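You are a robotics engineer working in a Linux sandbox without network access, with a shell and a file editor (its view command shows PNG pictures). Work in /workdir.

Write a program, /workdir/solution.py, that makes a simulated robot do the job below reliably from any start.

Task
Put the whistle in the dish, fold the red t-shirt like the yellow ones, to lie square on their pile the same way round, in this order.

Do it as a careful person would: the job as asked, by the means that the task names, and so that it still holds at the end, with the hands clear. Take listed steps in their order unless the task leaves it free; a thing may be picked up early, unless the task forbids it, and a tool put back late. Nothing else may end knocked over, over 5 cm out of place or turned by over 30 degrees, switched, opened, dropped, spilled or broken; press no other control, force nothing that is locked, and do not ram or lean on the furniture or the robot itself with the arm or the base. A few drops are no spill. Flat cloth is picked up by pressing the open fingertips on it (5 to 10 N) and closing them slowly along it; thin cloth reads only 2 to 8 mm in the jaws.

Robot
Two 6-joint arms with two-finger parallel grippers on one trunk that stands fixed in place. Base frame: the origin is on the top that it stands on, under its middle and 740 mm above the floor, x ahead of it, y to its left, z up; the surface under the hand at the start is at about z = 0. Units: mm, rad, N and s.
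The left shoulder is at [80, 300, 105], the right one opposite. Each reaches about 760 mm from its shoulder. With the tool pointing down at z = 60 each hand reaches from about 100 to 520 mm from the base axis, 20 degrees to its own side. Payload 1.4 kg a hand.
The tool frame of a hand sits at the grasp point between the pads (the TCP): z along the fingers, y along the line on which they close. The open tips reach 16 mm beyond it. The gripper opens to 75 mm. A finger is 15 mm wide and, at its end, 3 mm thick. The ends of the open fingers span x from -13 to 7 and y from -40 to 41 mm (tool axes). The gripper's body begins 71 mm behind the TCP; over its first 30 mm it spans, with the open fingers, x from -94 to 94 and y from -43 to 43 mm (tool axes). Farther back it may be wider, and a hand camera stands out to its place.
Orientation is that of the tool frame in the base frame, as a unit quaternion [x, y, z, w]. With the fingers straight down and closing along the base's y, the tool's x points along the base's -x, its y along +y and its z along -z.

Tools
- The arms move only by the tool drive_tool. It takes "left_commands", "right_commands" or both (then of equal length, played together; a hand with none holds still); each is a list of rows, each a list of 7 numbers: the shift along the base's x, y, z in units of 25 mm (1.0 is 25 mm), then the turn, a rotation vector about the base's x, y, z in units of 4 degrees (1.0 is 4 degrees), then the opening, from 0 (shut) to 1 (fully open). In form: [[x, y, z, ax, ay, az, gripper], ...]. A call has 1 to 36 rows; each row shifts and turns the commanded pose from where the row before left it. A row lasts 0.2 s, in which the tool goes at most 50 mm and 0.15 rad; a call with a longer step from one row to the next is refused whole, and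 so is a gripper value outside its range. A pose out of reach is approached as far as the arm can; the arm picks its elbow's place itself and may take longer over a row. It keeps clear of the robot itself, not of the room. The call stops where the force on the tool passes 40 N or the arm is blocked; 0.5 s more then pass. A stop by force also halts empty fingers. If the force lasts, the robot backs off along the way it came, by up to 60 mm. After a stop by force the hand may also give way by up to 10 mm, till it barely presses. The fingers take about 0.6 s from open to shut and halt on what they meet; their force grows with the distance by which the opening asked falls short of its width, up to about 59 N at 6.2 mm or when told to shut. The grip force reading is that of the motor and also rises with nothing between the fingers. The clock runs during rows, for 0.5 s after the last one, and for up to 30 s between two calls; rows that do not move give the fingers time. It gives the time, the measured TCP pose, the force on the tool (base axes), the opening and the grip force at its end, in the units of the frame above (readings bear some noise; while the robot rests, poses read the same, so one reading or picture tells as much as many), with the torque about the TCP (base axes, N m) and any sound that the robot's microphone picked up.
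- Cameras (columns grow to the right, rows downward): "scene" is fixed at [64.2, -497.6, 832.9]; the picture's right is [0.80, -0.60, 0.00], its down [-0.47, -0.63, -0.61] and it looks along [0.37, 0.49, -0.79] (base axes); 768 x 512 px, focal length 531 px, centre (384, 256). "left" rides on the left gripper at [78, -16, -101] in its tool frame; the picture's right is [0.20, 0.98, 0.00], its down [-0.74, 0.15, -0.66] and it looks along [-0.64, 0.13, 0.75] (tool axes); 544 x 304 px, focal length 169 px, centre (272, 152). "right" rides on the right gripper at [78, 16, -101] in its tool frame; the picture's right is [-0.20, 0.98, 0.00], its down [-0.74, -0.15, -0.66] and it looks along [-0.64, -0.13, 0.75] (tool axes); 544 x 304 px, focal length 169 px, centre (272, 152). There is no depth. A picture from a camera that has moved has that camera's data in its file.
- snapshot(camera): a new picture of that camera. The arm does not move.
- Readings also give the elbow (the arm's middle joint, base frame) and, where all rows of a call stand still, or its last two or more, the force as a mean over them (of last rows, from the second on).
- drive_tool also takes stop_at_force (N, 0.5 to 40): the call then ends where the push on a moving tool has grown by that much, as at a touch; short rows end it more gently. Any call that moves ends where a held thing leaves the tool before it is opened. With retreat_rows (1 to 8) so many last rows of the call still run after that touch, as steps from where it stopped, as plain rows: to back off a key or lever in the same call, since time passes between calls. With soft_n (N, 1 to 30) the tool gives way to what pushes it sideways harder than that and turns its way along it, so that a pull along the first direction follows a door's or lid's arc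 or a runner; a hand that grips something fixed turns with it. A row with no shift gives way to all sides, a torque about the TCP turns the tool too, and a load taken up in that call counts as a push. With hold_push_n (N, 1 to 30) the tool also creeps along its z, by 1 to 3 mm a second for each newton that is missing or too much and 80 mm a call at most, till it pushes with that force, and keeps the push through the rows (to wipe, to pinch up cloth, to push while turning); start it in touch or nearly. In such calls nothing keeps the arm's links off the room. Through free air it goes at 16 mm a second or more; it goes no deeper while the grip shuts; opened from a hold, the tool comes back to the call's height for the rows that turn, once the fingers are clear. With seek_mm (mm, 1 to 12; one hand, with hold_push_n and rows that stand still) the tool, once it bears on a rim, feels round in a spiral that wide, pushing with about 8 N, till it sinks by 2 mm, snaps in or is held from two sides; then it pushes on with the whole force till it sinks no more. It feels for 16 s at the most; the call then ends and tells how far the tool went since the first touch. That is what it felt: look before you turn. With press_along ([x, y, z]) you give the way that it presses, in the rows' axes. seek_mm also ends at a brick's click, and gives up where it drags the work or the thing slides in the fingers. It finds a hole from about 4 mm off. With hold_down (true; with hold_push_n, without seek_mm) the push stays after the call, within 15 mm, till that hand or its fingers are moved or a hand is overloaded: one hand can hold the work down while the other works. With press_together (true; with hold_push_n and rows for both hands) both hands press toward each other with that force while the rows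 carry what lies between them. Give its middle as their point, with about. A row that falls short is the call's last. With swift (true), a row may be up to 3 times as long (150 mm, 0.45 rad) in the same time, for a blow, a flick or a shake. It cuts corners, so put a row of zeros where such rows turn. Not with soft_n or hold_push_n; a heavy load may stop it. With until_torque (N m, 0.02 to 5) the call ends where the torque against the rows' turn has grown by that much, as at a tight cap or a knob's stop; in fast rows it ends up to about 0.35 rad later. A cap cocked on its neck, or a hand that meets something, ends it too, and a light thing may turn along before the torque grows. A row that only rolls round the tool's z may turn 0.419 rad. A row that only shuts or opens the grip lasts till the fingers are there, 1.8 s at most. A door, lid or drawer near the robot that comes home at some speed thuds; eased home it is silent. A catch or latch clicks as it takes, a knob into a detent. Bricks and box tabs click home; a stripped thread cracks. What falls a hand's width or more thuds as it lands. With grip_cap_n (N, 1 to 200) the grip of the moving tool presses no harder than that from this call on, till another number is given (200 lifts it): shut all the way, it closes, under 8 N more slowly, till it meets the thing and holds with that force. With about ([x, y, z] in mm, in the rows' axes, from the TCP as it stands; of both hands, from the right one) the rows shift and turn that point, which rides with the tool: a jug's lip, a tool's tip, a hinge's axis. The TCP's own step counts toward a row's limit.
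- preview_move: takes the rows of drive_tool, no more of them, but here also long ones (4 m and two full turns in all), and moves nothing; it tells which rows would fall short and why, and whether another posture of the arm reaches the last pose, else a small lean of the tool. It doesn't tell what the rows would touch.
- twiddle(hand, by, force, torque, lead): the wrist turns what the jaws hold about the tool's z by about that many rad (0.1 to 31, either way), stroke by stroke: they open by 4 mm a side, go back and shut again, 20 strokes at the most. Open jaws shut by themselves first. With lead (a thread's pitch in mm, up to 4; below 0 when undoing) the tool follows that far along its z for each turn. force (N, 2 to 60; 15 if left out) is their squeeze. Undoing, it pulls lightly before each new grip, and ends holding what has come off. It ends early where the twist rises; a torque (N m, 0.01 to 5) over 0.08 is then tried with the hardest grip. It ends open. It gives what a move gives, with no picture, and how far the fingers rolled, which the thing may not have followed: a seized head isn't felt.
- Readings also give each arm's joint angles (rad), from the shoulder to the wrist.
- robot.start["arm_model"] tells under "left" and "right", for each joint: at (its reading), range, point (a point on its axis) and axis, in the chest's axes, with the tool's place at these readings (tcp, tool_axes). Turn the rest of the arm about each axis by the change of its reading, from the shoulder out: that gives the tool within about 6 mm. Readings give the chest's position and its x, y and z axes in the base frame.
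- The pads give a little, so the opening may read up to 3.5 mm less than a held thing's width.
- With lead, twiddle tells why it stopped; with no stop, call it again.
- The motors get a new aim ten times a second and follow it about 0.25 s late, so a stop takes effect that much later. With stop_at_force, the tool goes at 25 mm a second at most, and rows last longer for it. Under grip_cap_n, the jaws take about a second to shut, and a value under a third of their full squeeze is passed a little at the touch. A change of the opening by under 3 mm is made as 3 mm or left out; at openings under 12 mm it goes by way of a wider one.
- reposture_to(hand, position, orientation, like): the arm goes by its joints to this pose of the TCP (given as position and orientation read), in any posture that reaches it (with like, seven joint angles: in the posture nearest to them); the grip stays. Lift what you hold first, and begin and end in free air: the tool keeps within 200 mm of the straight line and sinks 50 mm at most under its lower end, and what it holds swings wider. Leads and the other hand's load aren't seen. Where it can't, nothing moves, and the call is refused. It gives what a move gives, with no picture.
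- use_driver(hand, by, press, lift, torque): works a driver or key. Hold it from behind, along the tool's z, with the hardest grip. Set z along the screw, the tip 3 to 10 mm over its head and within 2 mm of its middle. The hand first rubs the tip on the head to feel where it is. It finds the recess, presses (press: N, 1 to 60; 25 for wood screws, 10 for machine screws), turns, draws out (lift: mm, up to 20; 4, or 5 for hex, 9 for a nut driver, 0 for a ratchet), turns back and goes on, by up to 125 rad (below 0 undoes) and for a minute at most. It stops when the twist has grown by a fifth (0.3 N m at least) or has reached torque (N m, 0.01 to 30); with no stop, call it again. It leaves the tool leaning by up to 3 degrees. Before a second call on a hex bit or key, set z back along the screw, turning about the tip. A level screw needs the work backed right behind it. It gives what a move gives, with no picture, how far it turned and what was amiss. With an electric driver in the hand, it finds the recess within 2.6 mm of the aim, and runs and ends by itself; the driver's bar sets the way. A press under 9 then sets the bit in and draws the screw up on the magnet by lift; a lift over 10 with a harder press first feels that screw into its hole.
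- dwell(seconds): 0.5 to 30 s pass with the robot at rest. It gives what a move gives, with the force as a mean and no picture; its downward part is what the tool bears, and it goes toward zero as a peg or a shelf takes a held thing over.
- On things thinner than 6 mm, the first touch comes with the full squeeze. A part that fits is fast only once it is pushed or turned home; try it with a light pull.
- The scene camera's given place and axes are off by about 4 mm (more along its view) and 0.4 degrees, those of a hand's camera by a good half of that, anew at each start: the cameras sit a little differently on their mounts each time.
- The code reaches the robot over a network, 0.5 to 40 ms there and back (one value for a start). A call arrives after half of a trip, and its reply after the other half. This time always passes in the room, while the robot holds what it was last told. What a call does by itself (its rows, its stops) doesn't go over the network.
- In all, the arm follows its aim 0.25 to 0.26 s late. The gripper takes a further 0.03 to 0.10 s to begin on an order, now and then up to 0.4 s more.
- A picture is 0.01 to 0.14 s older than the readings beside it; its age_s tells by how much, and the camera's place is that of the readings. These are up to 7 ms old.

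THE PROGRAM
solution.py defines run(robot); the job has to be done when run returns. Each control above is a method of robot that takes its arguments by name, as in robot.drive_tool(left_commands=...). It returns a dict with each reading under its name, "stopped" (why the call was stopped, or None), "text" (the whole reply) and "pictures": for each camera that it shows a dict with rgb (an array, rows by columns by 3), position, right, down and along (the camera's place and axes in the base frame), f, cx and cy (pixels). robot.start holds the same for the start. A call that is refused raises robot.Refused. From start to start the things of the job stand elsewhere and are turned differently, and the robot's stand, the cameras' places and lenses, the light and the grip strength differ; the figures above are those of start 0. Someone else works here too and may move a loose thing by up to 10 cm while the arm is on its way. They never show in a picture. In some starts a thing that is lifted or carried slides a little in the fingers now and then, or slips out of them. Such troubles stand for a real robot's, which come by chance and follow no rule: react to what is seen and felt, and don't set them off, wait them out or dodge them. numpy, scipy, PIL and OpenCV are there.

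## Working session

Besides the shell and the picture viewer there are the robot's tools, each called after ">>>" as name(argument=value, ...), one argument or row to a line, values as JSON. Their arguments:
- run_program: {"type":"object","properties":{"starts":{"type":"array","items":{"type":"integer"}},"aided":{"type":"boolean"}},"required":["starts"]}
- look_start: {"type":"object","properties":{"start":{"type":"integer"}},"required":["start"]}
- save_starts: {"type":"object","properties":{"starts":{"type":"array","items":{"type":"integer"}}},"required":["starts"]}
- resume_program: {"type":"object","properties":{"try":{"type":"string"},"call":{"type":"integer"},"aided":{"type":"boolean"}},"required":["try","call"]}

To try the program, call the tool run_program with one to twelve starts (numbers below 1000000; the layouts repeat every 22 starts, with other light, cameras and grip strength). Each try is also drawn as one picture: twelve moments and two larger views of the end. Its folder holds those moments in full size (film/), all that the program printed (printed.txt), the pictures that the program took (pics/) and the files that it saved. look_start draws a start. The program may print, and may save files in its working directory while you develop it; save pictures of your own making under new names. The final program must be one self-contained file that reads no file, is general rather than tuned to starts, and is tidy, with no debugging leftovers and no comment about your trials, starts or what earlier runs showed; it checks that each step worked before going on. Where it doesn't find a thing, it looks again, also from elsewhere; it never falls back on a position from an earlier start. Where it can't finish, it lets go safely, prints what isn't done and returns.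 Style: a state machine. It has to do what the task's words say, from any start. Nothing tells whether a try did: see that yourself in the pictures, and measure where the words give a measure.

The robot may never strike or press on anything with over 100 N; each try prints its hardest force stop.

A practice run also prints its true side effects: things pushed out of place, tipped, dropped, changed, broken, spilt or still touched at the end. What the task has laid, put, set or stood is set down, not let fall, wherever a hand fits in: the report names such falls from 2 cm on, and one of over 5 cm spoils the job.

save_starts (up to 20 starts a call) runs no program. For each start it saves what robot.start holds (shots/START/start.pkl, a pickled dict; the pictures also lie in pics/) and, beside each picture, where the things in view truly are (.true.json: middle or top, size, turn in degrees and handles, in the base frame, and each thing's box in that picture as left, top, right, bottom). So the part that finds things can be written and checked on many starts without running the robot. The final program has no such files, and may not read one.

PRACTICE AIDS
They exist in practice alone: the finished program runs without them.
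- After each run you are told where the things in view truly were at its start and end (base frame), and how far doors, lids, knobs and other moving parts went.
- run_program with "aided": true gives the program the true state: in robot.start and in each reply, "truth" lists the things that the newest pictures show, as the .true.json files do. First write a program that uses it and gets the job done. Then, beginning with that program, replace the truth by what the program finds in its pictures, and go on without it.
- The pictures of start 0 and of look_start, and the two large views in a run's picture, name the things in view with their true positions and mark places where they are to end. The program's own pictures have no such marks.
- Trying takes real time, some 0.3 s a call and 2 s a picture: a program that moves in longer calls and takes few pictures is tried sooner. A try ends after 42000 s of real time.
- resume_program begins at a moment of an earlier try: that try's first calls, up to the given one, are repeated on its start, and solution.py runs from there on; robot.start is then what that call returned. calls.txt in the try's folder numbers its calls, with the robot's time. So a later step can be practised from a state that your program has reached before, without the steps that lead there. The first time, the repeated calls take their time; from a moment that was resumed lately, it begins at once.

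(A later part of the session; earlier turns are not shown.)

```bash
cd /workdir && cat src/job.py
```

```text
FOLD_U, PACKET_LENGTH = 89.0, 222.0

# A way to hang the shirt from two spots and lay it out again. length: between the hands, at most;
# drop: how far it hangs down; flap: what the left hand turns over at the end.
Lay = namedtuple("Lay", "name spots length drop flap", defaults=(0,))


def pair(left, right):
    return {"left": left, "right": right}


def mirrored(point, origin, normal):
    return point - 2 * normal * ((point - origin) @ normal)


class Job:
    """The state machine. Each state is a method that returns the name of the next one."""

    def __init__(self, robot):
        self.robot = robot
        self.arms = Arms(robot)
        self.plan = self.arms.plan
        self.eyes = Eyes(self.arms)
        self.pile = self.dish = self.whistle = self.held = self.cloth = self.fit = self.choice = None
        self.front = 0.0
        self.history = []
        self.failures = 0
        self.whistle_done = self.shirt_done = False

    def run(self):
        state = "survey"
        for _ in range(MAX_STATES):
            log("STATE", state)
            try:
                state = getattr(self, state)()
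            except (Stuck, self.robot.Refused) as trouble:
                log("TROUBLE", trouble, where())
                self.failures += 1
                state = self.recover()
            if state == "done" or self.failures > 10:
                break
        self.let_go()
        with contextlib.suppress(Stuck, self.robot.Refused):
            self.arms.travel({h: self.arms.parked(h) for h in HANDS})
        if not self.whistle_done:
            print("Not done: the whistle is not in the dish.")
        if not self.shirt_done:
            print("Not done: the red t-shirt does not lie neatly folded on the pile.")

    def recover(self):
        if self.held and self.arms.width("left") > 10 and self.failures < 6:
            return "place_whistle"
        self.let_go()
        return "inspect" if self.whistle_done else "find_whistle" if self.pile else "survey"

    # ---- Looking

    def look(self, lookout=0):
        self.arms.travel({h: Pose(*self.arms.kin[h].forward(q), 0.0 if h == "left" and self.held else 0.3)
                          for h, q in LOOKOUTS[lookout].items()})
        pictures = []
        for camera in ("scene",) + HANDS:
            pictures.append(self.eyes.picture(camera))
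            self.eyes.learn(pictures[-1])
        return pictures

    def table(self):
        return TABLE.points[..., 0] < self.front - 12

    def free_table(self):
        return self.table() & ~self.pile.holds(TABLE.points, 40)

    def around(self, thing):
        return self.free_table() & (norm(TABLE.points - thing.centre) < 190)

    def search(self, find, area, pictures):
        """Find a thing, with more pictures from other places where need be."""
        thing = find(pictures, area) or find(pictures[1:], area)
        for lookout in (3, 2, 0):
            if thing is None:
                more = self.look(lookout)
                pictures = pictures + more
                thing = find(pictures, area) or find(more, area) or find(more[1:], area)
        if thing is None:
            raise Stuck("a thing is not in sight")
        return thing

    def keep_off(self):
        self.plan.blocks = [self.pile._replace(half=self.pile.half + 12, top=PILE_TOP + 5), self.dish]

    def left_limit(self):
        """How far to the left the shirt may be spread."""
        return min(self.pile.corners()[:, 1].min() - 45, self.dish.corners()[:, 1].min() - 25, 60)

    def survey(self):
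        self.eyes.learn(self.eyes.picture("scene"))
        pictures = self.look(0) + self.look(1)
        self.front = front_edge(pictures)
        self.pile = self.search(find_pile, self.table(), pictures)
        log("pile", self.pile, "front", self.front, variant(self))
        return "find_whistle"

    # ---- Moving

    def reading(self, hand, point):
        """What the hand's position reads when it truly is at this point."""
        return point - self.eyes.error(hand, point)

    def stop(self, points, azimuths, leans=None):
        """Poses with the shut fingertips at these points."""
        tips = {h: self.plan.within_reach(h, self.reading(h, p)) for h, p in points.items()}
        return {h: Pose.from_tip(p, self.plan.easy(h, p, azimuths[h], (leans or {}).get(h, 0)), 0.0) for h, p in tips.items()}

    def rehearse(self, poses):
        """Hover over poses that the hands are to reach later, to see how far off their readings are there."""
        self.arms.hover({h: p._replace(grip=0.3) for h, p in poses.items()}, 45)
        for hand in poses:
            picture = self.eyes.picture(hand)
            log("  rehearse", hand, picture.trust, self.eyes.error(hand, self.arms.pose(hand).position))

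    def lower(self, hands):
        """Bring what these hands hold down to the table, clear of the pile and the dish."""
        start = {h: self.arms.aim[h] for h in hands}
        points = {h: at_height(self.whistle.centre, 6) if self.held else at_height(p.tip, 25) for h, p in start.items()}
        if not self.held:
            shift = Y * max(max(p[1] for p in points.values()) - self.left_limit() + 60, 0)
            points = {h: p - shift for h, p in points.items()}
        azimuths = {h: bearing(p.axes[:, 1]) - np.pi / 2 for h, p in start.items()}
        above = {h: at_height(p, max(start[h].tip[2] * 0.8, 100)) for h, p in points.items()}
        self.arms.move(*self.plan.track(start, [self.stop(above, azimuths), self.stop(points, azimuths)]), by_joints=True)

    def let_go(self):
        """Lower what the hands may hold, open them and lift them clear."""
        arms = self.arms
        for hands in (HANDS, ["right"], ["left"]):
            arms.settle(hands)
            holding = [h for h in hands if arms.grip[h] == 0 and arms.width(h) > 1 and arms.aim[h].tip[2] > 75]
            with contextlib.suppress(Stuck, self.robot.Refused):
                if holding:
                    self.lower(holding)
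            busy = [h for h in hands if arms.grip[h] == 0 or arms.aim[h].tip[2] < 65]
            with contextlib.suppress(Stuck, self.robot.Refused):
                if busy:
                    arms.release(busy, 0.45)
        self.held = None

    # ---- The whistle

    def close_look(self, find, thing, grip, distance):
        """Hover by a thing with the left hand until its camera shows the thing where it was expected."""
        for _ in range(4):
            point = self.reading("left", thing.centre) + 24 * UP
            axes = self.plan.astride("left", point, thing.yaw, self.held and self.held.axes)
            self.arms.hover({"left": Pose(point - axes @ vec(18, 0, distance), axes, grip)}, 0, 50)
            area, pictures = self.around(thing), [self.eyes.picture("left")]
            found = find(pictures, area) or find(pictures + [self.eyes.picture("scene")], area)
            log("close", thing, found)
            if found and norm(found.centre - thing.centre) < 25 and abs(wrap(found.yaw - thing.yaw, np.pi)) < 0.35:
                return found
            before, thing = thing, found or self.search(find, self.free_table(), self.look(1))
            if not found and norm(thing.centre - before.centre) < 12:
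                return thing
        raise Stuck("a thing does not stay put")

    def touch_down(self, thing, z, grip):
        """Lower the left hand over a thing to this height, and on until it touches."""
        arms = self.arms
        point = thing.centre - self.eyes.error("left", arms.pose("left").position) + z * UP
        pose = Pose(point, self.plan.astride("left", point, thing.yaw, self.held and self.held.axes), grip)
        arms.hover({"left": pose}, 42, 50)
        arms.move({"left": pose._replace(position=point + 24 * UP)}, pace=(10, 0.14))
        arms.arrive({"left": arms.aim["left"]})
        arms.move({"left": arms.aim["left"]._replace(position=arms.aim["left"].position - 19 * UP)}, pace=(10, 0.14))
        arms.play([{"left": arms.aim["left"]}] * 7, hold_push_n=3, press_along=[0, 0, -1])
        arms.settle(["left"], 6.0)

    def find_whistle(self):
        pictures = self.look(1)
        self.dish = self.search(find_dish, self.free_table(), pictures)
        self.whistle = self.search(find_whistle, self.free_table(), pictures)
        self.keep_off()
        log("whistle", self.whistle, "dish", self.dish)
        self.whistle_done = self.dish.holds(self.whistle.centre, -14)
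        if not self.whistle_done:
            return "pick_whistle"
        self.failures = 0
        return "done" if self.shirt_done else "inspect"

    def pick_whistle(self):
        arms = self.arms
        self.whistle = self.close_look(find_whistle, self.whistle, 0.65, 95)
        self.touch_down(self.whistle, 16, 0.65)
        arms.move(arms.shifted(["left"], 3 * UP))
        arms.play([{"left": arms.aim["left"]._replace(grip=0.0)}], grip_cap_n=20)
        if not 10 < arms.width("left") < 30:
            arms.release(["left"], 0.65)
            raise Stuck("the whistle is not in the jaws")
        self.held = arms.pose("left")
        arms.move(arms.shifted(["left"], 35 * UP), pace=(20, 0.14))
        return "place_whistle"

    def place_whistle(self):
        self.dish = self.close_look(find_dish, self.dish, 0.0, 150)
        self.arms.check_hold(["left"])
        self.touch_down(self.dish, self.held.position[2] + 4, 0.0)
        self.held = None
        self.arms.release(["left"], 0.42)
        return "find_whistle"

    # ---- Spreading the shirt

    def inspect(self):
        """Look at the shirt and choose the next step."""
        last = self.history[-1] if self.history and self.failures < 3 else None
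        pictures = self.look(0)
        self.cloth = Cloth(View(pictures, 6))
        for lookout in (1, 2):
            if self.cloth.hidden > (0.02 if last in ("first side", "second side", "half") else 0.08):
                pictures += self.look(lookout)
                self.cloth = Cloth(View(pictures, 6))
        self.pile = find_pile(pictures, self.table()) or self.pile
        self.dish = find_dish(pictures, self.around(self.dish)) or self.dish
        self.keep_off()
        self.fit = max((Fit(self.cloth, shape) for shape in SHAPES), key=lambda fit: fit.score)
        dump(self, pictures)
        if last == "half" and self.squared(PACKET_LENGTH, 20, 218):
            return "stack"
        if last == "second side" and self.squared(425, 30, 200):
            return "fold_in_half"
        if last == "first side" and self.half_folded():
            return "fold_second_side"
        if len(self.history) >= MAX_ACTIONS:
            return "done"
        for self.choice in self.lays(last):
            if self.can_lay(self.choice):
                return "lay"
        return "drag_out"

    def did(self, name):
        self.history.append(name)
        self.failures = 0
        return "inspect"

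    def spot(self, edge, inward=None, depth=27, **how):
        inward = self.cloth.inward(edge) if inward is None else inward
        return Spot.edge(edge + (depth + 4 * (self.failures % 3)) * inward, bearing(inward), **how)

    def corner(self, place, outward):
        """The spot for the cloth's corner near a place of the fitted shape."""
        return self.spot(self.cloth.extreme(self.fit.rotation @ unit((*outward, 0)), self.fit.place(vec(*place, 0))))

    def edge(self, place):
        return self.spot(self.cloth.nearest_edge(self.fit.place(vec(*place, 0))))

    def hem_corner(self):
        """The spot for the far hem corner, taken from the side."""
        return self.spot(self.cloth.nearest_edge(self.fit.place(vec(150, -24, 0))), -self.fit.rotation[:, 0], 22,
                         play=0.3, tilt=0.15)

    def lays(self, last):
        """Ways to go on from how the shirt lies, the best first."""
        fit, cloth = self.fit, self.cloth
        shape = fit.shape if fit.score > (0.25 if last == "sleeves" else 0.42) and last else None
        twice = self.history[-2:] == [last] * 2
        if shape is SIDEWAYS and cloth.face_up and fit.score > 0.74:
            hem, shoulder = self.hem_corner(), Spot.pinch(fit.place(vec(FOLD_U, -378, 0)), bearing(fit.rotation[:, 0]), 0.3)
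            yield Lay("first side", pair(hem, shoulder), (hem.point - shoulder.point) @ fit.rotation[:, 1] + 6, 340, 112)
        if shape is SIDEWAYS and not cloth.face_up and not twice:
            for place in ((82, -412), (110, -397)):
                yield Lay("side", pair(self.corner((150, 0), (1, 1)), self.edge(place)), 385, 350)
        if shape is SIDEWAYS:
            yield Lay("diagonal", pair(self.corner((-125, 0), (-1, 1)), self.corner((248, -310), (1, -0.2))), 480, 295)
        if shape is HEM_LEFT:
            for place in ((268, -295), (255, -325), (240, -355)):
                yield Lay("side", pair(self.corner((0, 0), (-0.3, 1)), self.edge(place)), 390, 345)
        if shape is BY_SLEEVES:
            yield Lay("diagonal", pair(self.corner((335, 150), (1, 1)), self.corner((0, -238), (-0.2, -1))), 480, 295)
        if last == "ends" or (shape is HEM_RIGHT and last != "sleeves"):
            tips = cloth.extreme(unit((-0.4, 1, 0))), cloth.extreme(unit((1, -0.3 if shape is HEM_RIGHT else 0.25, 0)))
            if norm(tips[0] - tips[1]) > 300:
                yield Lay("sleeves", pair(*map(self.spot, tips)), 480, 355)
        if last == "drag":
            tips = cloth.ends()
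            if norm(tips[0] - tips[1]) > (410 if twice else 450):
                yield Lay("ends", pair(*map(self.spot, tips)), 480, 330)

    def lay_ends(self, lay, length):
        """Where the hands come down."""
        y = min(self.left_limit() - 30, -25 if lay.flap else np.inf)
        x = 60 + np.sqrt(max(120 ** 2 - (y - length + 300) ** 2, (88 if lay.flap else 68) ** 2))
        return pair(vec(x - 0.25 * lay.flap, y, 14 + 0.3 * lay.flap), vec(x, y - length, 14))

    def lay_tops(self, lay, ends, x):
        """Where the hands hold the shirt so that it hangs free and straight."""
        return {h: vec(x, p[1], lay.drop + 52 + 0.54 * lay.flap * (h == "left")) for h, p in ends.items()}

    def plan_grasps(self, spots, later):
        self.plan.errors.update({h: self.eyes.error(h, s.point) for h, s in spots.items()})
        return self.plan.grasps({h: s._replace(point=self.reading(h, s.point)) for h, s in spots.items()}, later)

    def plan_lift(self, lay):
        span = lay.spots["left"].point - lay.spots["right"].point
        swing = wrap(np.pi / 2 - bearing(span))
        ends = self.lay_ends(lay, lay.length)
        slack = max(lay.length - norm(span), 0) / 2
        tops = {h: self.lay_tops(lay, ends, 422)[h] + vec(0, sign * slack, 15) for h, sign in pair(-1, 1).items()}
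        grasps, cost = self.plan_grasps(lay.spots, {h: (tops[h], swing) for h in HANDS})
        stops = self.plan.track({h: g.pose for h, g in grasps.items()}, [
            self.stop({h: at_height(lay.spots[h].point * (1 - s) + tops[h] * s, 14 + (tops[h][2] - 14) * rise) for h in HANDS},
                      {h: grasps[h].azimuth + swing * s for h in HANDS})
            for s, rise in ((0.02, 0.1), (0.15, 0.35), (0.35, 0.6), (0.55, 0.8), (0.8, 0.95), (1, 1))])
        return grasps, stops, {h: grasps[h].azimuth + swing for h in HANDS}, cost + self.plan.risk(stops)

    def can_lay(self, lay):
        if any(spot.point[0] > self.front - 20 or self.pile.holds(spot.point, 50) for spot in lay.spots.values()):
            return False
        try:
            cost = self.plan_lift(lay)[-1]
        except Stuck:
            cost = np.inf
        log("option", lay.name, [s.point.round()[:2] for s in lay.spots.values()], round(cost, 2))
        return cost < 3.5

    def grasp(self, grasps, height=60):
        """Hover, correct the aim by the hands' cameras, make sure that the shirt still lies there, and take it."""
        aimed = {h: self.eyes.error(h, at_height(g.pose.position, 0)) for h, g in grasps.items()}
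        self.arms.hover({h: g.pose for h, g in grasps.items()}, height)
        for hand, grasp in grasps.items():
            view = View([self.eyes.picture(hand)], 6)
            near = view.seen & (norm(TABLE.points - grasp.pose.position) < 130) & (np.abs(self.cloth.depth) > 22)
            wrong = near & (view.red != self.cloth.mask) & ~TABLE.grown(self.cloth.print, 15)
            shift = aimed[hand] - self.eyes.error(hand, self.arms.pose(hand).position)
            log("  aim", hand, shift.round(), "wrong", round(wrong.sum() / max(near.sum(), 1), 2), near.sum())
            if wrong.sum() > 0.25 * near.sum() > 50 and not self.failures:
                raise Stuck("the shirt has moved")
            grasps[hand] = grasp._replace(pose=grasp.pose._replace(position=grasp.pose.position + shift))
        self.arms.take(grasps)

    def lift(self, stops, pace):
        self.arms.play(self.arms.path(stops[0], by_joints=True), slack=80)
        self.arms.settle(stops[0])
        self.arms.move(*stops[1:], pace=pace, by_joints=True)
        self.arms.check_hold(stops[0])

    def span(self):
        left, right = (self.arms.pose(h).tip for h in HANDS)
        return norm(left + self.eyes.error("left", left) - right - self.eyes.error("right", right))

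    def stretch(self, length):
        """Part the hands until the cloth is taut or this long. Returns how far apart they can be."""
        arms = self.arms
        while (before := self.span()) < length - 8:
            step = min((length - before) / 2, 13)
            arms.move({h: arms.aim[h]._replace(position=arms.aim[h].position + sign * step * Y)
                       for h, sign in pair(1, -1).items()})
            pull = (arms.read("right", "force") - arms.read("left", "force"))[1] / 2
            if pull > 8 or self.span() - before < 2 or (pull > 2.4 and self.span() - before < 1.5 * step):
                return self.span() - 8
        return min(self.span(), length)

    def lay(self):
        """Hang the shirt from two points and draw it toward the robot while it comes down."""
        arms, lay = self.arms, self.choice
        grasps, stops, azimuths, _ = self.plan_lift(lay)
        self.grasp(grasps)
        self.lift(stops, (70, 0.25))
        length = lay.length if lay.flap else self.stretch(lay.length)
        ends = self.lay_ends(lay, length)
        tops = self.lay_tops(lay, ends, ends["right"][0] + lay.drop + 84)
        x = min(self.front + 44, *(self.plan.within_reach(h, p)[0] for h, p in tops.items()))
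        tops = self.lay_tops(lay, ends, x)
        log("lay", length, ends, tops)
        stops = [self.stop({h: p + (tops[h] - p) * s for h, p in ends.items()}, azimuths) for s in (1, 0.75, 0.5, 0.25, 0)]
        if lay.flap:
            stops += [self.stop({**ends, "left": ends["left"] + lay.flap * vec(ahead, 0, up)}, azimuths, {"left": 0.8 * ahead * Y})
                      for ahead, up in ((0.4, 0.12), (0.8, -0.05), (1, -0.3))]
        stops = self.plan.track(arms.aim, stops)
        rows = arms.path(stops[0], pace=(48, 0.2), by_joints=True)
        rows += rows[-1:] * 4
        arms.play(rows + arms.through(stops[1:], rows[-1], pace=(55, 0.22), by_joints=True))
        arms.check_hold(HANDS)
        arms.release(HANDS, brushes={"left": X} if lay.flap else {})
        return self.did(lay.name)

    def drag_spots(self):
        """Where one hand may take the shirt, the best first: a loose end, else anywhere inside its outline."""
        cloth = self.cloth
        beside = self.table() & ~self.pile.holds(TABLE.points, 55) & ~self.dish.holds(TABLE.points, 35)
        if self.failures < 2:
            if not self.history:
                tip = cloth.extreme(Y)
            else:
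                tip = cloth.ends()[0] if self.history[-1] == "drag" else cloth.extreme(X)
            if TABLE.sample(beside, tip[None]):
                yield self.spot(tip, play=1.0)
        for area, z in ((beside, 0), (self.pile.holds(TABLE.points, -30), PILE_TOP)):
            depth = np.minimum(cloth.depth, self.front - 35 - TABLE.points[..., 0]) * area
            inner = TABLE.points[depth > np.clip(depth.max() - 5, 15, 28)]
            for k in range(4 if len(inner) else 0):
                way = heading(2.0 * (len(self.history) + self.failures + k))
                yield Spot.pinch(at_height(inner[(inner @ way).argmax()], z))

    def plan_drag(self):
        top = vec(335, self.left_limit() - 90, 555)
        end = top - vec(5, 520, 531)
        for spot in self.drag_spots():
            up = [at_height(spot.point * (1 - s) + top * s, z + spot.point[2] * (1 - s))
                  for s, z in ((0, 65), (0.1, 205), (0.4, 390), (1, top[2]))]
            try:
                grasps, cost = self.plan_grasps({"right": spot}, {"right": (top, 0)})
                if cost < 3.5:
                    return grasps, self.plan.track({"right": grasps["right"].pose}, [
                        self.stop({"right": p}, {"right": grasps["right"].azimuth})
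                        for p in up + [top + (end - top) * s for s in (0.25, 0.5, 0.75, 1)]])
            except Stuck:
                continue
        raise Stuck("the shirt is out of reach")

    def drag_out(self):
        """Lift the shirt by one point and lay it out in a line, so that a far corner comes to its end."""
        grasps, stops = self.plan_drag()
        self.grasp(grasps, 100)
        self.lift(stops[:4], (90, 0.28))
        self.arms.move(*stops[4:], pace=(65, 0.25), by_joints=True)
        self.arms.check_hold(["right"])
        self.arms.release(["right"], 0.45)
        return self.did("drag")

    # ---- Folding

    def first_fold(self):
        """A point of the folded edge, the direction across the shirt, and how far in the collar's middle lies."""
        fit = self.fit
        near = [self.cloth.extreme(-fit.rotation[:, 0], fit.place(vec(-FOLD_U, y, 0)), 60) for y in (-340, -50)]
        across = np.cross(unit(near[1] - near[0]), UP)
        return near[0], across, (fit.place(vec(0, -412, 0)) - near[0]) @ across

    def half_folded(self):
        if self.fit.shape is not SIDEWAYS or self.cloth.face_up:
            return False
        edge, across, collar = self.first_fold()
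        hem = (self.fit.place(vec(150, 0, 0)) - edge) @ across
        log("first fold: collar", collar, "hem", hem, self.cloth.area)
        return self.fit.score > 0.68 and abs(collar - FOLD_U) < 22 and abs(hem - 150 - FOLD_U) < 35

    def squared(self, length, tolerance, widest):
        """Whether the shirt is a tidy rectangle of this length and of the pile's width."""
        box = self.cloth.box(np.pi / 2)
        log("squared", box, self.cloth.excess(box), self.cloth.cover(box))
        return (abs(2 * box.half[0] - length) < tolerance and 160 < 2 * box.half[1] < widest
                and self.cloth.excess(box).max() < 24 and self.cloth.cover(box) > 0.9)

    def turn_over(self, spots, goals, drag=0 * X):
        """Carry two spots of an edge in an arc to their goals, like the page of a book; drag the shirt first."""
        spans = {h: (goals[h] - s.point - drag) * vec(1, 1, 0) for h, s in spots.items()}
        onward = unit(sum(spans.values()))

        def stop(grasps, angle, shift):
            share = np.interp(angle, (0.6, 2.6), (0, 1))
            return self.stop({h: s.point + shift + spans[h] * (1 - np.cos(angle)) / 2
                              + (goals[h][2] + min(0.45 * norm(spans[h]), ARC) * np.sin(angle)) * UP for h, s in spots.items()},
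                             {h: g.azimuth + share * g.flip(onward) for h, g in grasps.items()},
                             dict.fromkeys(HANDS, 0.85 * share * np.cross(UP, onward)))

        def arc(grasps):
            steps = int(norm(drag) / 45)
            places = [(0.6, min(k / steps, 1) * drag) for k in range(steps + 3)] if steps else [(0.6, drag)]
            places += [(angle, drag) for angle in np.linspace(0.6, np.pi, 7)[1:]]
            return self.plan.track({h: g.pose for h, g in grasps.items()}, [stop(grasps, *place) for place in places])

        later = {h: (p, 0) for h, p in goals.items()}
        self.rehearse(arc(self.plan_grasps(spots, later)[0])[-1])
        grasps, cost = self.plan_grasps(spots, later)
        self.grasp(grasps)
        stops = arc(grasps)
        log("turn", [s.point.round() for s in spots.values()], goals, drag, cost, self.plan.risk(stops))
        poses([{h: g.pose for h, g in grasps.items()}] + stops)
        self.lift(stops, (35, 0.2))
        self.arms.arrive(stops[-1])
        peek(self)
        self.arms.release(HANDS, brushes=dict.fromkeys(HANDS, onward))

    def fold_second_side(self):
        edge, across, collar = self.first_fold()
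        width = np.clip(2 * collar, 172, 182) + 10
        spots = pair(self.hem_corner(), self.spot(self.cloth.nearest_edge(self.fit.place(vec(236, -291, 0))),
                                                  self.fit.rotation @ heading(np.pi + 0.3), 23, play=0.3, tilt=0.3))
        goals = {h: mirrored(s.point, edge + width * across, across) + 15 * UP for h, s in spots.items()}
        goals["left"] -= 10 * across
        self.turn_over(spots, goals)
        return self.did("second side")

    def end_spots(self, box, inboard, depth):
        """Spots at the left end of the folded shirt: the far corner for the left hand, the near one for the right."""
        along, across = heading(box.yaw), heading(box.yaw - np.pi / 2)
        reach, spots = self.cloth.points @ along, {}
        for hand, side, slant in (("left", across, -0.35), ("right", -across, 0.45)):
            offset = self.cloth.points @ side
            place = offset[np.abs(reach - box.centre @ along - box.half[0] + 35) < 12].max() - inboard
            end = reach[np.abs(offset - place) < 8].max()
            spots[hand] = Spot(place * side + (end - depth) * along, box.yaw + np.pi + slant, 0.35, depth + 22, 0.42)
        return spots

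    def fold_in_half(self):
        """Draw the strip to the left by its hem, into the reach of both hands, and lay the hem on the shoulders."""
        box = self.cloth.box(np.pi / 2)
        along, spots = heading(box.yaw), self.end_spots(box, INBOARD, 21)
        fold = box.centre + (PACKET_LENGTH - box.half[0]) * along
        drag = along * max(min(self.left_limit() - 25, 35) - fold[1], 0)
        self.turn_over(spots, {h: mirrored(spots[h].point, fold, along) + drag + 20 * UP + spread * np.cross(along, UP)
                               for h, spread in pair(4, -4).items()}, drag)
        return self.did("half")

    def stack(self):
        """Lift the folded shirt by its fold, set its collar on the pile's near edge and lay it away from the robot."""
        arms, box = self.arms, self.cloth.box(np.pi / 2)
        along, spots = heading(box.yaw), self.end_spots(box, INBOARD, 26)
        start, half = (spots["left"].point + spots["right"].point) / 2, (spots["left"].point - spots["right"].point) / 2
        hang = box.local(start)[0] + box.half[0]
        pile = self.pile = self.search(find_pile, self.table(), self.look(1))
        out, swing = heading(pile.yaw), wrap(pile.yaw + np.pi - box.yaw)
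        upright = pile.centre - (box.half[0] + 4) * out + (pile.top + hang + 5) * UP
        end = pile.centre + (hang - box.half[0]) * out + (pile.top + 16) * UP

        def stop(grasps, centre, swung, flipped):
            arm = turn(swing * swung * UP) @ (half + (mirrored(half, 0, along) - half) * flipped) * (1 + 4 / norm(half))
            return self.stop(pair(centre + arm, centre - arm),
                             {h: g.azimuth + swing * swung + g.flip(along) * flipped for h, g in grasps.items()},
                             dict.fromkeys(HANDS, np.cross(UP, out) * max(flipped - 0.5, 0)))

        def route(grasps):
            top, over = start - 0.6 * hang * along + (hang + 85) * UP, upright + 25 * (UP + out)
            places = [(start + (top - start) * vec(s * s, s * s, s), 0, s / 2) for s in (0.2, 0.45, 0.7, 1)]
            places += [(top + (over - top) * vec(s * s, s, s), min(1.25 * s, 1), 0.5) for s in (0.2, 0.4, 0.6, 0.8, 1)]
            places += [(upright + (end - upright) * s + 11 * np.sin(np.pi * s) * (UP + out), 1, 0.5 + s / 2)
                       for s in np.linspace(0, 1, 6)]
            return self.plan.track({h: g.pose for h, g in grasps.items()}, [stop(grasps, *place) for place in places])

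        later = dict.fromkeys(HANDS, (end, swing))
        self.rehearse(route(self.plan_grasps(spots, later)[0])[-1])
        grasps, cost = self.plan_grasps(spots, later)
        self.grasp(grasps)
        stops = route(grasps)
        log("stack", [s.point.round() for s in spots.values()], hang, pile, end, cost, self.plan.risk(stops))
        poses([{h: g.pose for h, g in grasps.items()}] + stops)
        self.lift(stops[:10], (35, 0.2))
        peek(self)
        arms.move(*stops[10:], pace=(28, 0.2), by_joints=True)
        arms.check_hold(HANDS)
        arms.arrive(stops[-1])
        peek(self)
        arms.release(HANDS, brushes=dict.fromkeys(HANDS, out))
        self.did("stack")
        return "check_pile"

    def check_pile(self):
        pictures = self.look(1) + self.look(3)
        cloth = self.cloth = Cloth(View(pictures, PILE_TOP + 6))
        box = cloth.box(self.pile.yaw)
        misses = np.abs(self.pile.local(box.corners())[:, :2]) - FOLDED_HALF
        log("ON PILE", box, self.pile, misses, cloth.excess(box), cloth.cover(box), cloth.face_up)
        dump(self, pictures, PILE_TOP + 6)
        self.shirt_done = (cloth.face_up and np.abs(misses).max() < 22 and cloth.excess(box).max() < 16
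                           and cloth.cover(box) > 0.92)
        if STOP_ON_PILE and not self.shirt_done: return "done"  # DEV
        return "find_whistle" if self.shirt_done else "inspect"


def run(robot):
    Job(Traced(robot)).run()
```

```bash
cd /workdir && cat src/base.py src/plan.py
```

```text
import contextlib
from collections import namedtuple

import cv2
import numpy as np
from scipy import ndimage, optimize
from scipy.spatial.transform import Rotation

HANDS = ("left", "right")
X, Y, UP = np.eye(3)
OPEN_MM, TIP_MM = 75.0, 16.0


def vec(*values):
    return np.array(values, float)


def at_height(point, z):
    return vec(point[0], point[1], z)


def norm(v):
    return np.linalg.norm(v, axis=-1)


def unit(v):
    return np.asarray(v, float) / max(norm(v), 1e-9)


def heading(angle):
    return np.stack([np.cos(angle), np.sin(angle), np.zeros_like(angle, float)], axis=-1)


def bearing(v):
    return np.arctan2(v[..., 1], v[..., 0])


def wrap(angle, period=2 * np.pi):
    return (angle + period / 2) % period - period / 2


def other(hand):
    return "left" if hand == "right" else "right"


def turn(rotvec):
    return Rotation.from_rotvec(rotvec).as_matrix()


def turn_between(r0, r1):
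    return Rotation.from_matrix(r1 @ r0.T).as_rotvec()


def tool_frame(azimuth, lean=0.0):
    """Fingers down, leaning toward the azimuth and closing across it."""
    angles = np.stack(np.broadcast_arrays(azimuth, np.pi - lean), axis=-1)
    return Rotation.from_euler("ZY", angles).as_matrix()


def gap(centres, radii, other_centres, other_radii):
    """Least distance between two sets of balls; leading axes are kept."""
    distances = norm(centres[..., :, None, :] - other_centres[..., None, :, :])
    return (distances - radii[:, None] - other_radii).min(axis=(-1, -2))


class Kinematics:
    """One arm: yaw, three parallel pitch joints, wrist swing and tool roll. Takes stacks of poses."""

    UPPER, FORE, WRIST, BEND = 264.0, 252.2, 74.0, 0.2402
    SHOULDER = (20.0, 105.0)
    TOOL = vec(44.0, 0.0, 166.3)
    # Balls that stand for the arm: on its base (height), on its links (link, along it, outward) and on the hand (tool frame).
    BASE_BALLS = {30: 45, 65: 45}
    LINK_BALLS = {(0, 0, 0): 50, (0, 53, 0): 45, (0, 106, 0): 42, (0, 158, 0): 42, (0, 211, 0): 44, (0, 264, 0): 52,
                  (1, 35, 45): 54, (1, 88, 41): 39, (1, 140, 26): 37, (1, 200, 12): 45, (1, 253, 0): 46,
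                  (2, 52, 63): 34, (2, 80, 69): 33, (2, 71, 0): 40}
    HAND_BALLS = {(-44, 0, -128): 33, (-54, 5, -92): 38, (-76, 22, -70): 23, (-76, -22, -70): 23, (-18, 22, -70): 23,
                  (-18, -22, -70): 23, (84, 18, -107): 20, (45, 11, -115): 14, (12, 6, -122): 14,
                  (-25, 0, -38): 28, (-3, 0, 0): 15}
    RADII = vec(*BASE_BALLS.values(), *LINK_BALLS.values(), *HAND_BALLS.values())

    def __init__(self, hand, model):
        self.sign = -1.0 if hand == "left" else 1.0
        self.base = at_height(model["point"][0], 0.0)
        limits = np.delete(np.array(model["range"]), 2, axis=0)
        limits[0] = np.sort(self.sign * limits[0])
        limits[2, 0] = self.BEND + 0.4
        limits[4] -= np.pi / 2
        self.low, self.high = limits.T

    def from_readings(self, angles):
        q = np.delete(np.array(angles, float), 2)
        q[4] -= np.pi / 2
        q[[0, 4, 5]] *= self.sign
        return q

    def links(self, q):
        """Shoulder, elbow, wrist, swing joint and TCP, and the tool's axes."""
        yaw, lift, elbow, wrist, swing, roll = np.moveaxis(q, -1, 0)
        out = heading(yaw)
        points = [self.base + self.SHOULDER[0] * out + self.SHOULDER[1] * UP]
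        pitches = (lift, lift + elbow - self.BEND, lift + elbow + wrist)
        for length, pitch in zip((self.UPPER, self.FORE, self.WRIST), pitches):
            points.append(points[-1] + length * (np.sin(pitch)[..., None] * out + np.cos(pitch)[..., None] * UP))
        axes = (turn(yaw[..., None] * UP)
                @ Rotation.from_euler("YXZ", np.stack([pitches[2], swing, roll], axis=-1)).as_matrix())
        return points + [points[-1] + axes @ self.TOOL], axes

    def forward(self, q):
        points, axes = self.links(q)
        return points[-1], axes

    def inverse(self, position, axes):
        """Joint angles for a pose, and their least margin to the limits (< 0: out of reach)."""
        swing = position - axes @ self.TOOL - self.base
        yaw = bearing(swing)
        out = np.einsum("...i,...ij->...j", heading(yaw), axes)
        side = np.einsum("...i,...ij->...j", heading(yaw + np.pi / 2), axes)
        pitch = wrap(np.arctan2(out[..., 2], axes[..., 2, 2]) - 0.75 * np.pi) + 0.75 * np.pi
        r = norm(swing[..., :2]) - self.SHOULDER[0] - self.WRIST * np.sin(pitch)
        z = swing[..., 2] - self.SHOULDER[1] - self.WRIST * np.cos(pitch)
        cosine = (r * r + z * z - self.UPPER ** 2 - self.FORE ** 2) / (2 * self.UPPER * self.FORE)
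        elbow = np.arccos(np.clip(cosine, -1, 1))
        lift = np.arctan2(r, z) - np.arctan2(self.FORE * np.sin(elbow), self.UPPER + self.FORE * np.cos(elbow))
        q = np.stack([yaw, lift, elbow + self.BEND, pitch - lift - elbow - self.BEND,
                      -np.arcsin(np.clip(side[..., 2], -1, 1)), np.arctan2(side[..., 0], side[..., 1])], axis=-1)
        margin = np.minimum(q - self.low, self.high - q).min(axis=-1) - np.maximum(cosine - 1, 0)
        return q, np.minimum(margin, norm(swing[..., :2]) / 300)

    def azimuth(self, position):
        return bearing(position - self.base)

    def balls(self, q):
        """Centres of balls of RADII that stand for the arm, from its base to the fingertips."""
        points, axes = self.links(q)
        ways = [(b - a) / norm(b - a)[..., None] for a, b in zip(points, points[1:4])]
        backs = [np.cross(way, heading(q[..., 0] + np.pi / 2)) for way in ways]
        return np.stack([0 * points[0] + self.base + z * UP for z in self.BASE_BALLS]
                        + [points[k] + along * ways[k] + out * backs[k] for k, along, out in self.LINK_BALLS]
                        + [points[-1] + axes @ vec(x, self.sign * y, z) for x, y, z in self.HAND_BALLS], axis=-2)


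class Stuck(Exception):
    """A step could not be planned or did not work."""


class Pose(namedtuple("Pose", "position axes grip")):
    @classmethod
    def from_tip(cls, tip, axes, grip):
        return cls(tip - TIP_MM * axes[..., 2], axes, grip)

    @property
    def tip(self):
        return self.position + TIP_MM * self.axes[..., 2]


Shortlist = namedtuple("Shortlist", "index costs joints balls")


class Grasp(namedtuple("Grasp", "pose slide follow azimuth")):
    def flip(self, direction):
        """How far the hand has to roll to follow cloth that is turned over in this direction."""
        return 2 * wrap(bearing(direction) + np.pi / 2 - self.azimuth, np.pi)


class Block(namedtuple("Block", "centre yaw half top")):
    """An upright box on the table; half holds half of its length, which runs along yaw, and of its width."""

    def local(self, points):
        return (points - self.centre) @ turn(self.yaw * UP)

    def holds(self, points, margin=0.0):
        return (np.abs(self.local(points)[..., :2]) < self.half + margin).all(axis=-1)

    def corners(self):
        return self.centre + np.array([(1, 1, 0), (-1, 1, 0), (-1, -1, 0), (1, -1, 0)]) * vec(*self.half, 0) @ turn(-self.yaw * UP)


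class Spot(namedtuple("Spot", "point bearing play run tilt")):
    """Where to take cloth. One fingertip runs along the table to the point, in the direction of the
    bearing (give or take play), with the tool tilted by up to tilt so as to get under an edge."""

    @classmethod
    def pinch(cls, point, bearing=0.0, play=np.pi):
        return cls(point, bearing, play, 17.0, 0.0)

    @classmethod
    def edge(cls, point, bearing, play=0.5, tilt=0.0):
        return cls(point, bearing, play, 39.0, tilt)


class Planner:
    """Picks tool orientations that are in reach and keep the arms clear of the room and of each other."""

    RADII = Kinematics.RADII
    TILTS = np.concatenate([np.zeros((1, 3))] + [
        np.radians(size) * heading(np.linspace(0, 2 * np.pi, min(3 + size // 2, 24), endpoint=False))
        for size in range(7, 100, 7)])
    TURNS = (turn(TILTS)[:, None] @ turn(np.outer((0, -0.4, 0.4), UP))).reshape(-1, 3, 3)
    TURN_COSTS = (norm(TILTS)[:, None] ** 2 + vec(0, 0.12, 0.12)).ravel()
    LEAST_RADIUS = ((120, 200, 280, 480), (92, 117, 141, 200))
    TRUNK = [Block(vec(0, 0, 0), 0.0, vec(25, 25), 900.0), Block(vec(0, 0, 0), 0.0, vec(45, 45), 130.0)]

    def __init__(self, model):
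        self.kin = {h: Kinematics(h, model[h]) for h in HANDS}
        self.blocks = []
        self.errors = dict.fromkeys(HANDS, 0)

    def balls(self, hand, joints):
        return self.kin[hand].balls(joints) + self.errors[hand]

    def clearance(self, balls):
        """Least distance of an arm, fingers aside, from the table, the blocks and its own base."""
        centres, radii = balls[..., 3:-2, :], self.RADII[3:-2]
        distances = [centres[..., 2]]
        for block in self.TRUNK + self.blocks:
            distances.append(norm(np.maximum(np.abs(block.local(centres)) - vec(*block.half, block.top), 0)))
        return np.minimum((np.min(distances, axis=0) - radii).min(axis=-1),
                          gap(balls[..., 13:, :], self.RADII[13:], balls[..., :6, :], self.RADII[:6]))

    def crowding(self, balls, other_balls):
        """A cost for the two arms coming close."""
        distance = gap(balls[..., 5:, :], self.RADII[5:], other_balls[..., 5:, :], self.RADII[5:])
        return np.maximum(35 - distance, 0) / 11

    def risk(self, rows):
        """The worst cost for closeness along rows of poses of both hands; over 3 means a touch."""
        balls = [self.balls(h, kin.inverse(*(np.array([row[h][k] for row in rows]) for k in (0, 1)))[0])
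                 for h, kin in self.kin.items()]
        return max(self.crowding(*balls).max(), *((12 - self.clearance(b).min()) / 8 for b in balls), 0)

    def shortlist(self, hand, positions, axes, costs, count=180):
        """The cheapest of the candidate poses that suit one arm alone."""
        kin = self.kin[hand]
        joints, margin = kin.inverse(positions, axes)
        index = np.flatnonzero(margin > 0.05)
        if len(index) == 0:
            raise Stuck("a place is out of reach")
        index = index[np.argsort(costs[index])][:3 * count]
        balls = self.balls(hand, joints[index])
        costs = costs[index] + np.maximum(18 - self.clearance(balls), 0) / 10
        order = np.argsort(costs)[:count]
        return Shortlist(index[order], costs[order], joints[index[order]], balls[order])

    def pair(self, lists):
        """The cheapest entry of each hand's shortlist such that the arms stay apart, and the cost."""
        if len(lists) == 1:
            return {h: found.index[0] for h, found in lists.items()}, min(f.costs[0] for f in lists.values())
        left, right = lists["left"], lists["right"]
        best = (np.inf, 0, 0)
        for i, cost in enumerate(left.costs):
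            if cost + right.costs[0] >= best[0]:
                break
            costs = cost + right.costs + self.crowding(right.balls, left.balls[i])
            best = min(best, (costs.min(), i, costs.argmin()))
        return {"left": left.index[best[1]], "right": right.index[best[2]]}, best[0]

    def grasps(self, spots, later=None):
        """How each hand takes its spot, and the cost.

        later gives, for each hand, where it will go and how far it should have turned by then."""
        lists, found = {}, {}
        for hand, spot in spots.items():
            kin = self.kin[hand]
            tilt, lean, off, flip = (a.ravel() for a in np.meshgrid(
                np.unique(np.maximum(spot.tilt - vec(0, 0.14, 0.28), 0)), np.radians(np.arange(-32, 41, 8)),
                np.linspace(-1, 1, 7) * min(spot.play, 1.35), (-np.pi / 2, np.pi / 2)))
            ahead, azimuth = heading(spot.bearing + off), spot.bearing + off + flip
            axes = turn(np.cross(ahead, UP) * tilt[:, None]) @ tool_frame(azimuth, lean)
            grip = max(0.45, (spot.run + 2) / OPEN_MM)
            to_lead = axes[:, :, 1] * np.sign(flip)[:, None] * (grip * OPEN_MM / 2 + 1)
            positions = spot.point + 4 * UP - spot.run * ahead - TIP_MM * axes[:, :, 2] - to_lead
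            costs = (0.8 * (spot.tilt - tilt) + 2 * lean ** 2 + 0.2 * np.abs(off) / spot.play
                     + 0.05 * wrap(azimuth - kin.azimuth(spot.point)) ** 2
                     + 9.0 * (kin.inverse(positions, axes)[1] < 0.05) + (kin.inverse(positions + 45 * UP, axes)[1] < 0.03))
            if later:
                goal, swing = later[hand]
                costs += np.maximum(np.abs(wrap(azimuth + swing - kin.azimuth(goal))) - 1.7, 0)
            slide = ahead * (spot.run * np.clip(2 * tilt - 0.3, 0, 1))[:, None]
            follow = (spot.run * ahead - slide + to_lead) * vec(1, 1, 0)
            lists[hand] = self.shortlist(hand, positions + slide + follow, axes, costs)
            found[hand] = (positions, axes, grip, slide, follow, azimuth)
        picks, cost = self.pair(lists)
        result = {}
        for hand, k in picks.items():
            positions, axes, grip, slide, follow, azimuth = found[hand]
            result[hand] = Grasp(Pose(positions[k], axes[k], grip), slide[k], follow[k], azimuth[k])
        return result, cost

    def astride(self, hand, point, yaw, like=None):
        """Tool axes that close across the yaw at a point: as upright as can be, or leaning like the given ones."""
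        flip, lean, tilt = (a.ravel() for a in np.meshgrid((0, np.pi), np.radians(np.arange(-40, 41, 4)),
                                                           np.radians(np.arange(-28, 29, 4))))
        axes = turn(heading(yaw) * tilt[:, None]) @ tool_frame(yaw + flip, lean)
        costs = norm((axes[:, 2] - (-UP if like is None else like[2])) * vec(1, 3, 0))
        costs += 2.0 * (self.kin[hand].inverse(point + 40 * UP, axes)[1] < 0.05)
        return axes[self.shortlist(hand, point, axes, costs).index[0]]

    def within_reach(self, hand, tip):
        """A place for the fingertips, shifted along x as far as the arm needs."""
        x, y, z = tip - self.kin[hand].base
        near, far = np.interp(z, *self.LEAST_RADIUS) ** 2 - y * y, 710 ** 2 - y * y - (z - 105) ** 2
        return tip + X * (np.clip(x, np.sqrt(max(near, 0)), np.sqrt(max(far, 100 ** 2))) - x)

    def easy(self, hand, position, azimuth, tip=0):
        """Fingers down and tipped by a rotation vector, leaning outward the more the higher they are."""
        own = self.kin[hand].azimuth(position)
        lean = np.interp(position[2], (140, 470), (0, 1.25)) * heading(own - np.pi / 2)
        room = norm((position - self.kin[hand].base)[:2]) - np.interp(position[2], *self.LEAST_RADIUS)
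        roll = np.interp(room, (0, 30), (0.95, 1.9))
        return turn(lean + tip) @ tool_frame(own + np.clip(wrap(azimuth - own), -roll, roll))

    def track(self, start, stops):
        """Poses with the fingertips at the stops and near their axes, with small steps of the joints between."""
        def turned(pose, turns):
            return Pose.from_tip(pose.tip, turns @ pose.axes, pose.grip)

        chosen = {}
        lists = {h: [self.shortlist(h, *turned(stop[h], self.TURNS)[:2], self.TURN_COSTS) for stop in stops] for h in start}
        for hand in list(start) * len(start):
            joints, totals, links = self.kin[hand].inverse(*start[hand][:2])[0][None], np.zeros(1), []
            for k, found in enumerate(lists[hand]):
                steps = totals + 1.5 * ((found.joints[:, None] - joints) ** 2).sum(axis=-1)
                totals, joints = steps.min(axis=1) + found.costs, found.joints
                if other(hand) in chosen:
                    totals += self.crowding(found.balls, lists[other(hand)][k].balls[chosen[other(hand)][k]])
                links.append(steps.argmin(axis=1))
            chosen[hand] = [totals.argmin()]
            for link in links[:0:-1]:
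                chosen[hand].insert(0, link[chosen[hand][0]])
        return [{h: turned(stop[h], self.TURNS[lists[h][k].index[chosen[h][k]]]) for h in start} for k, stop in enumerate(stops)]
```

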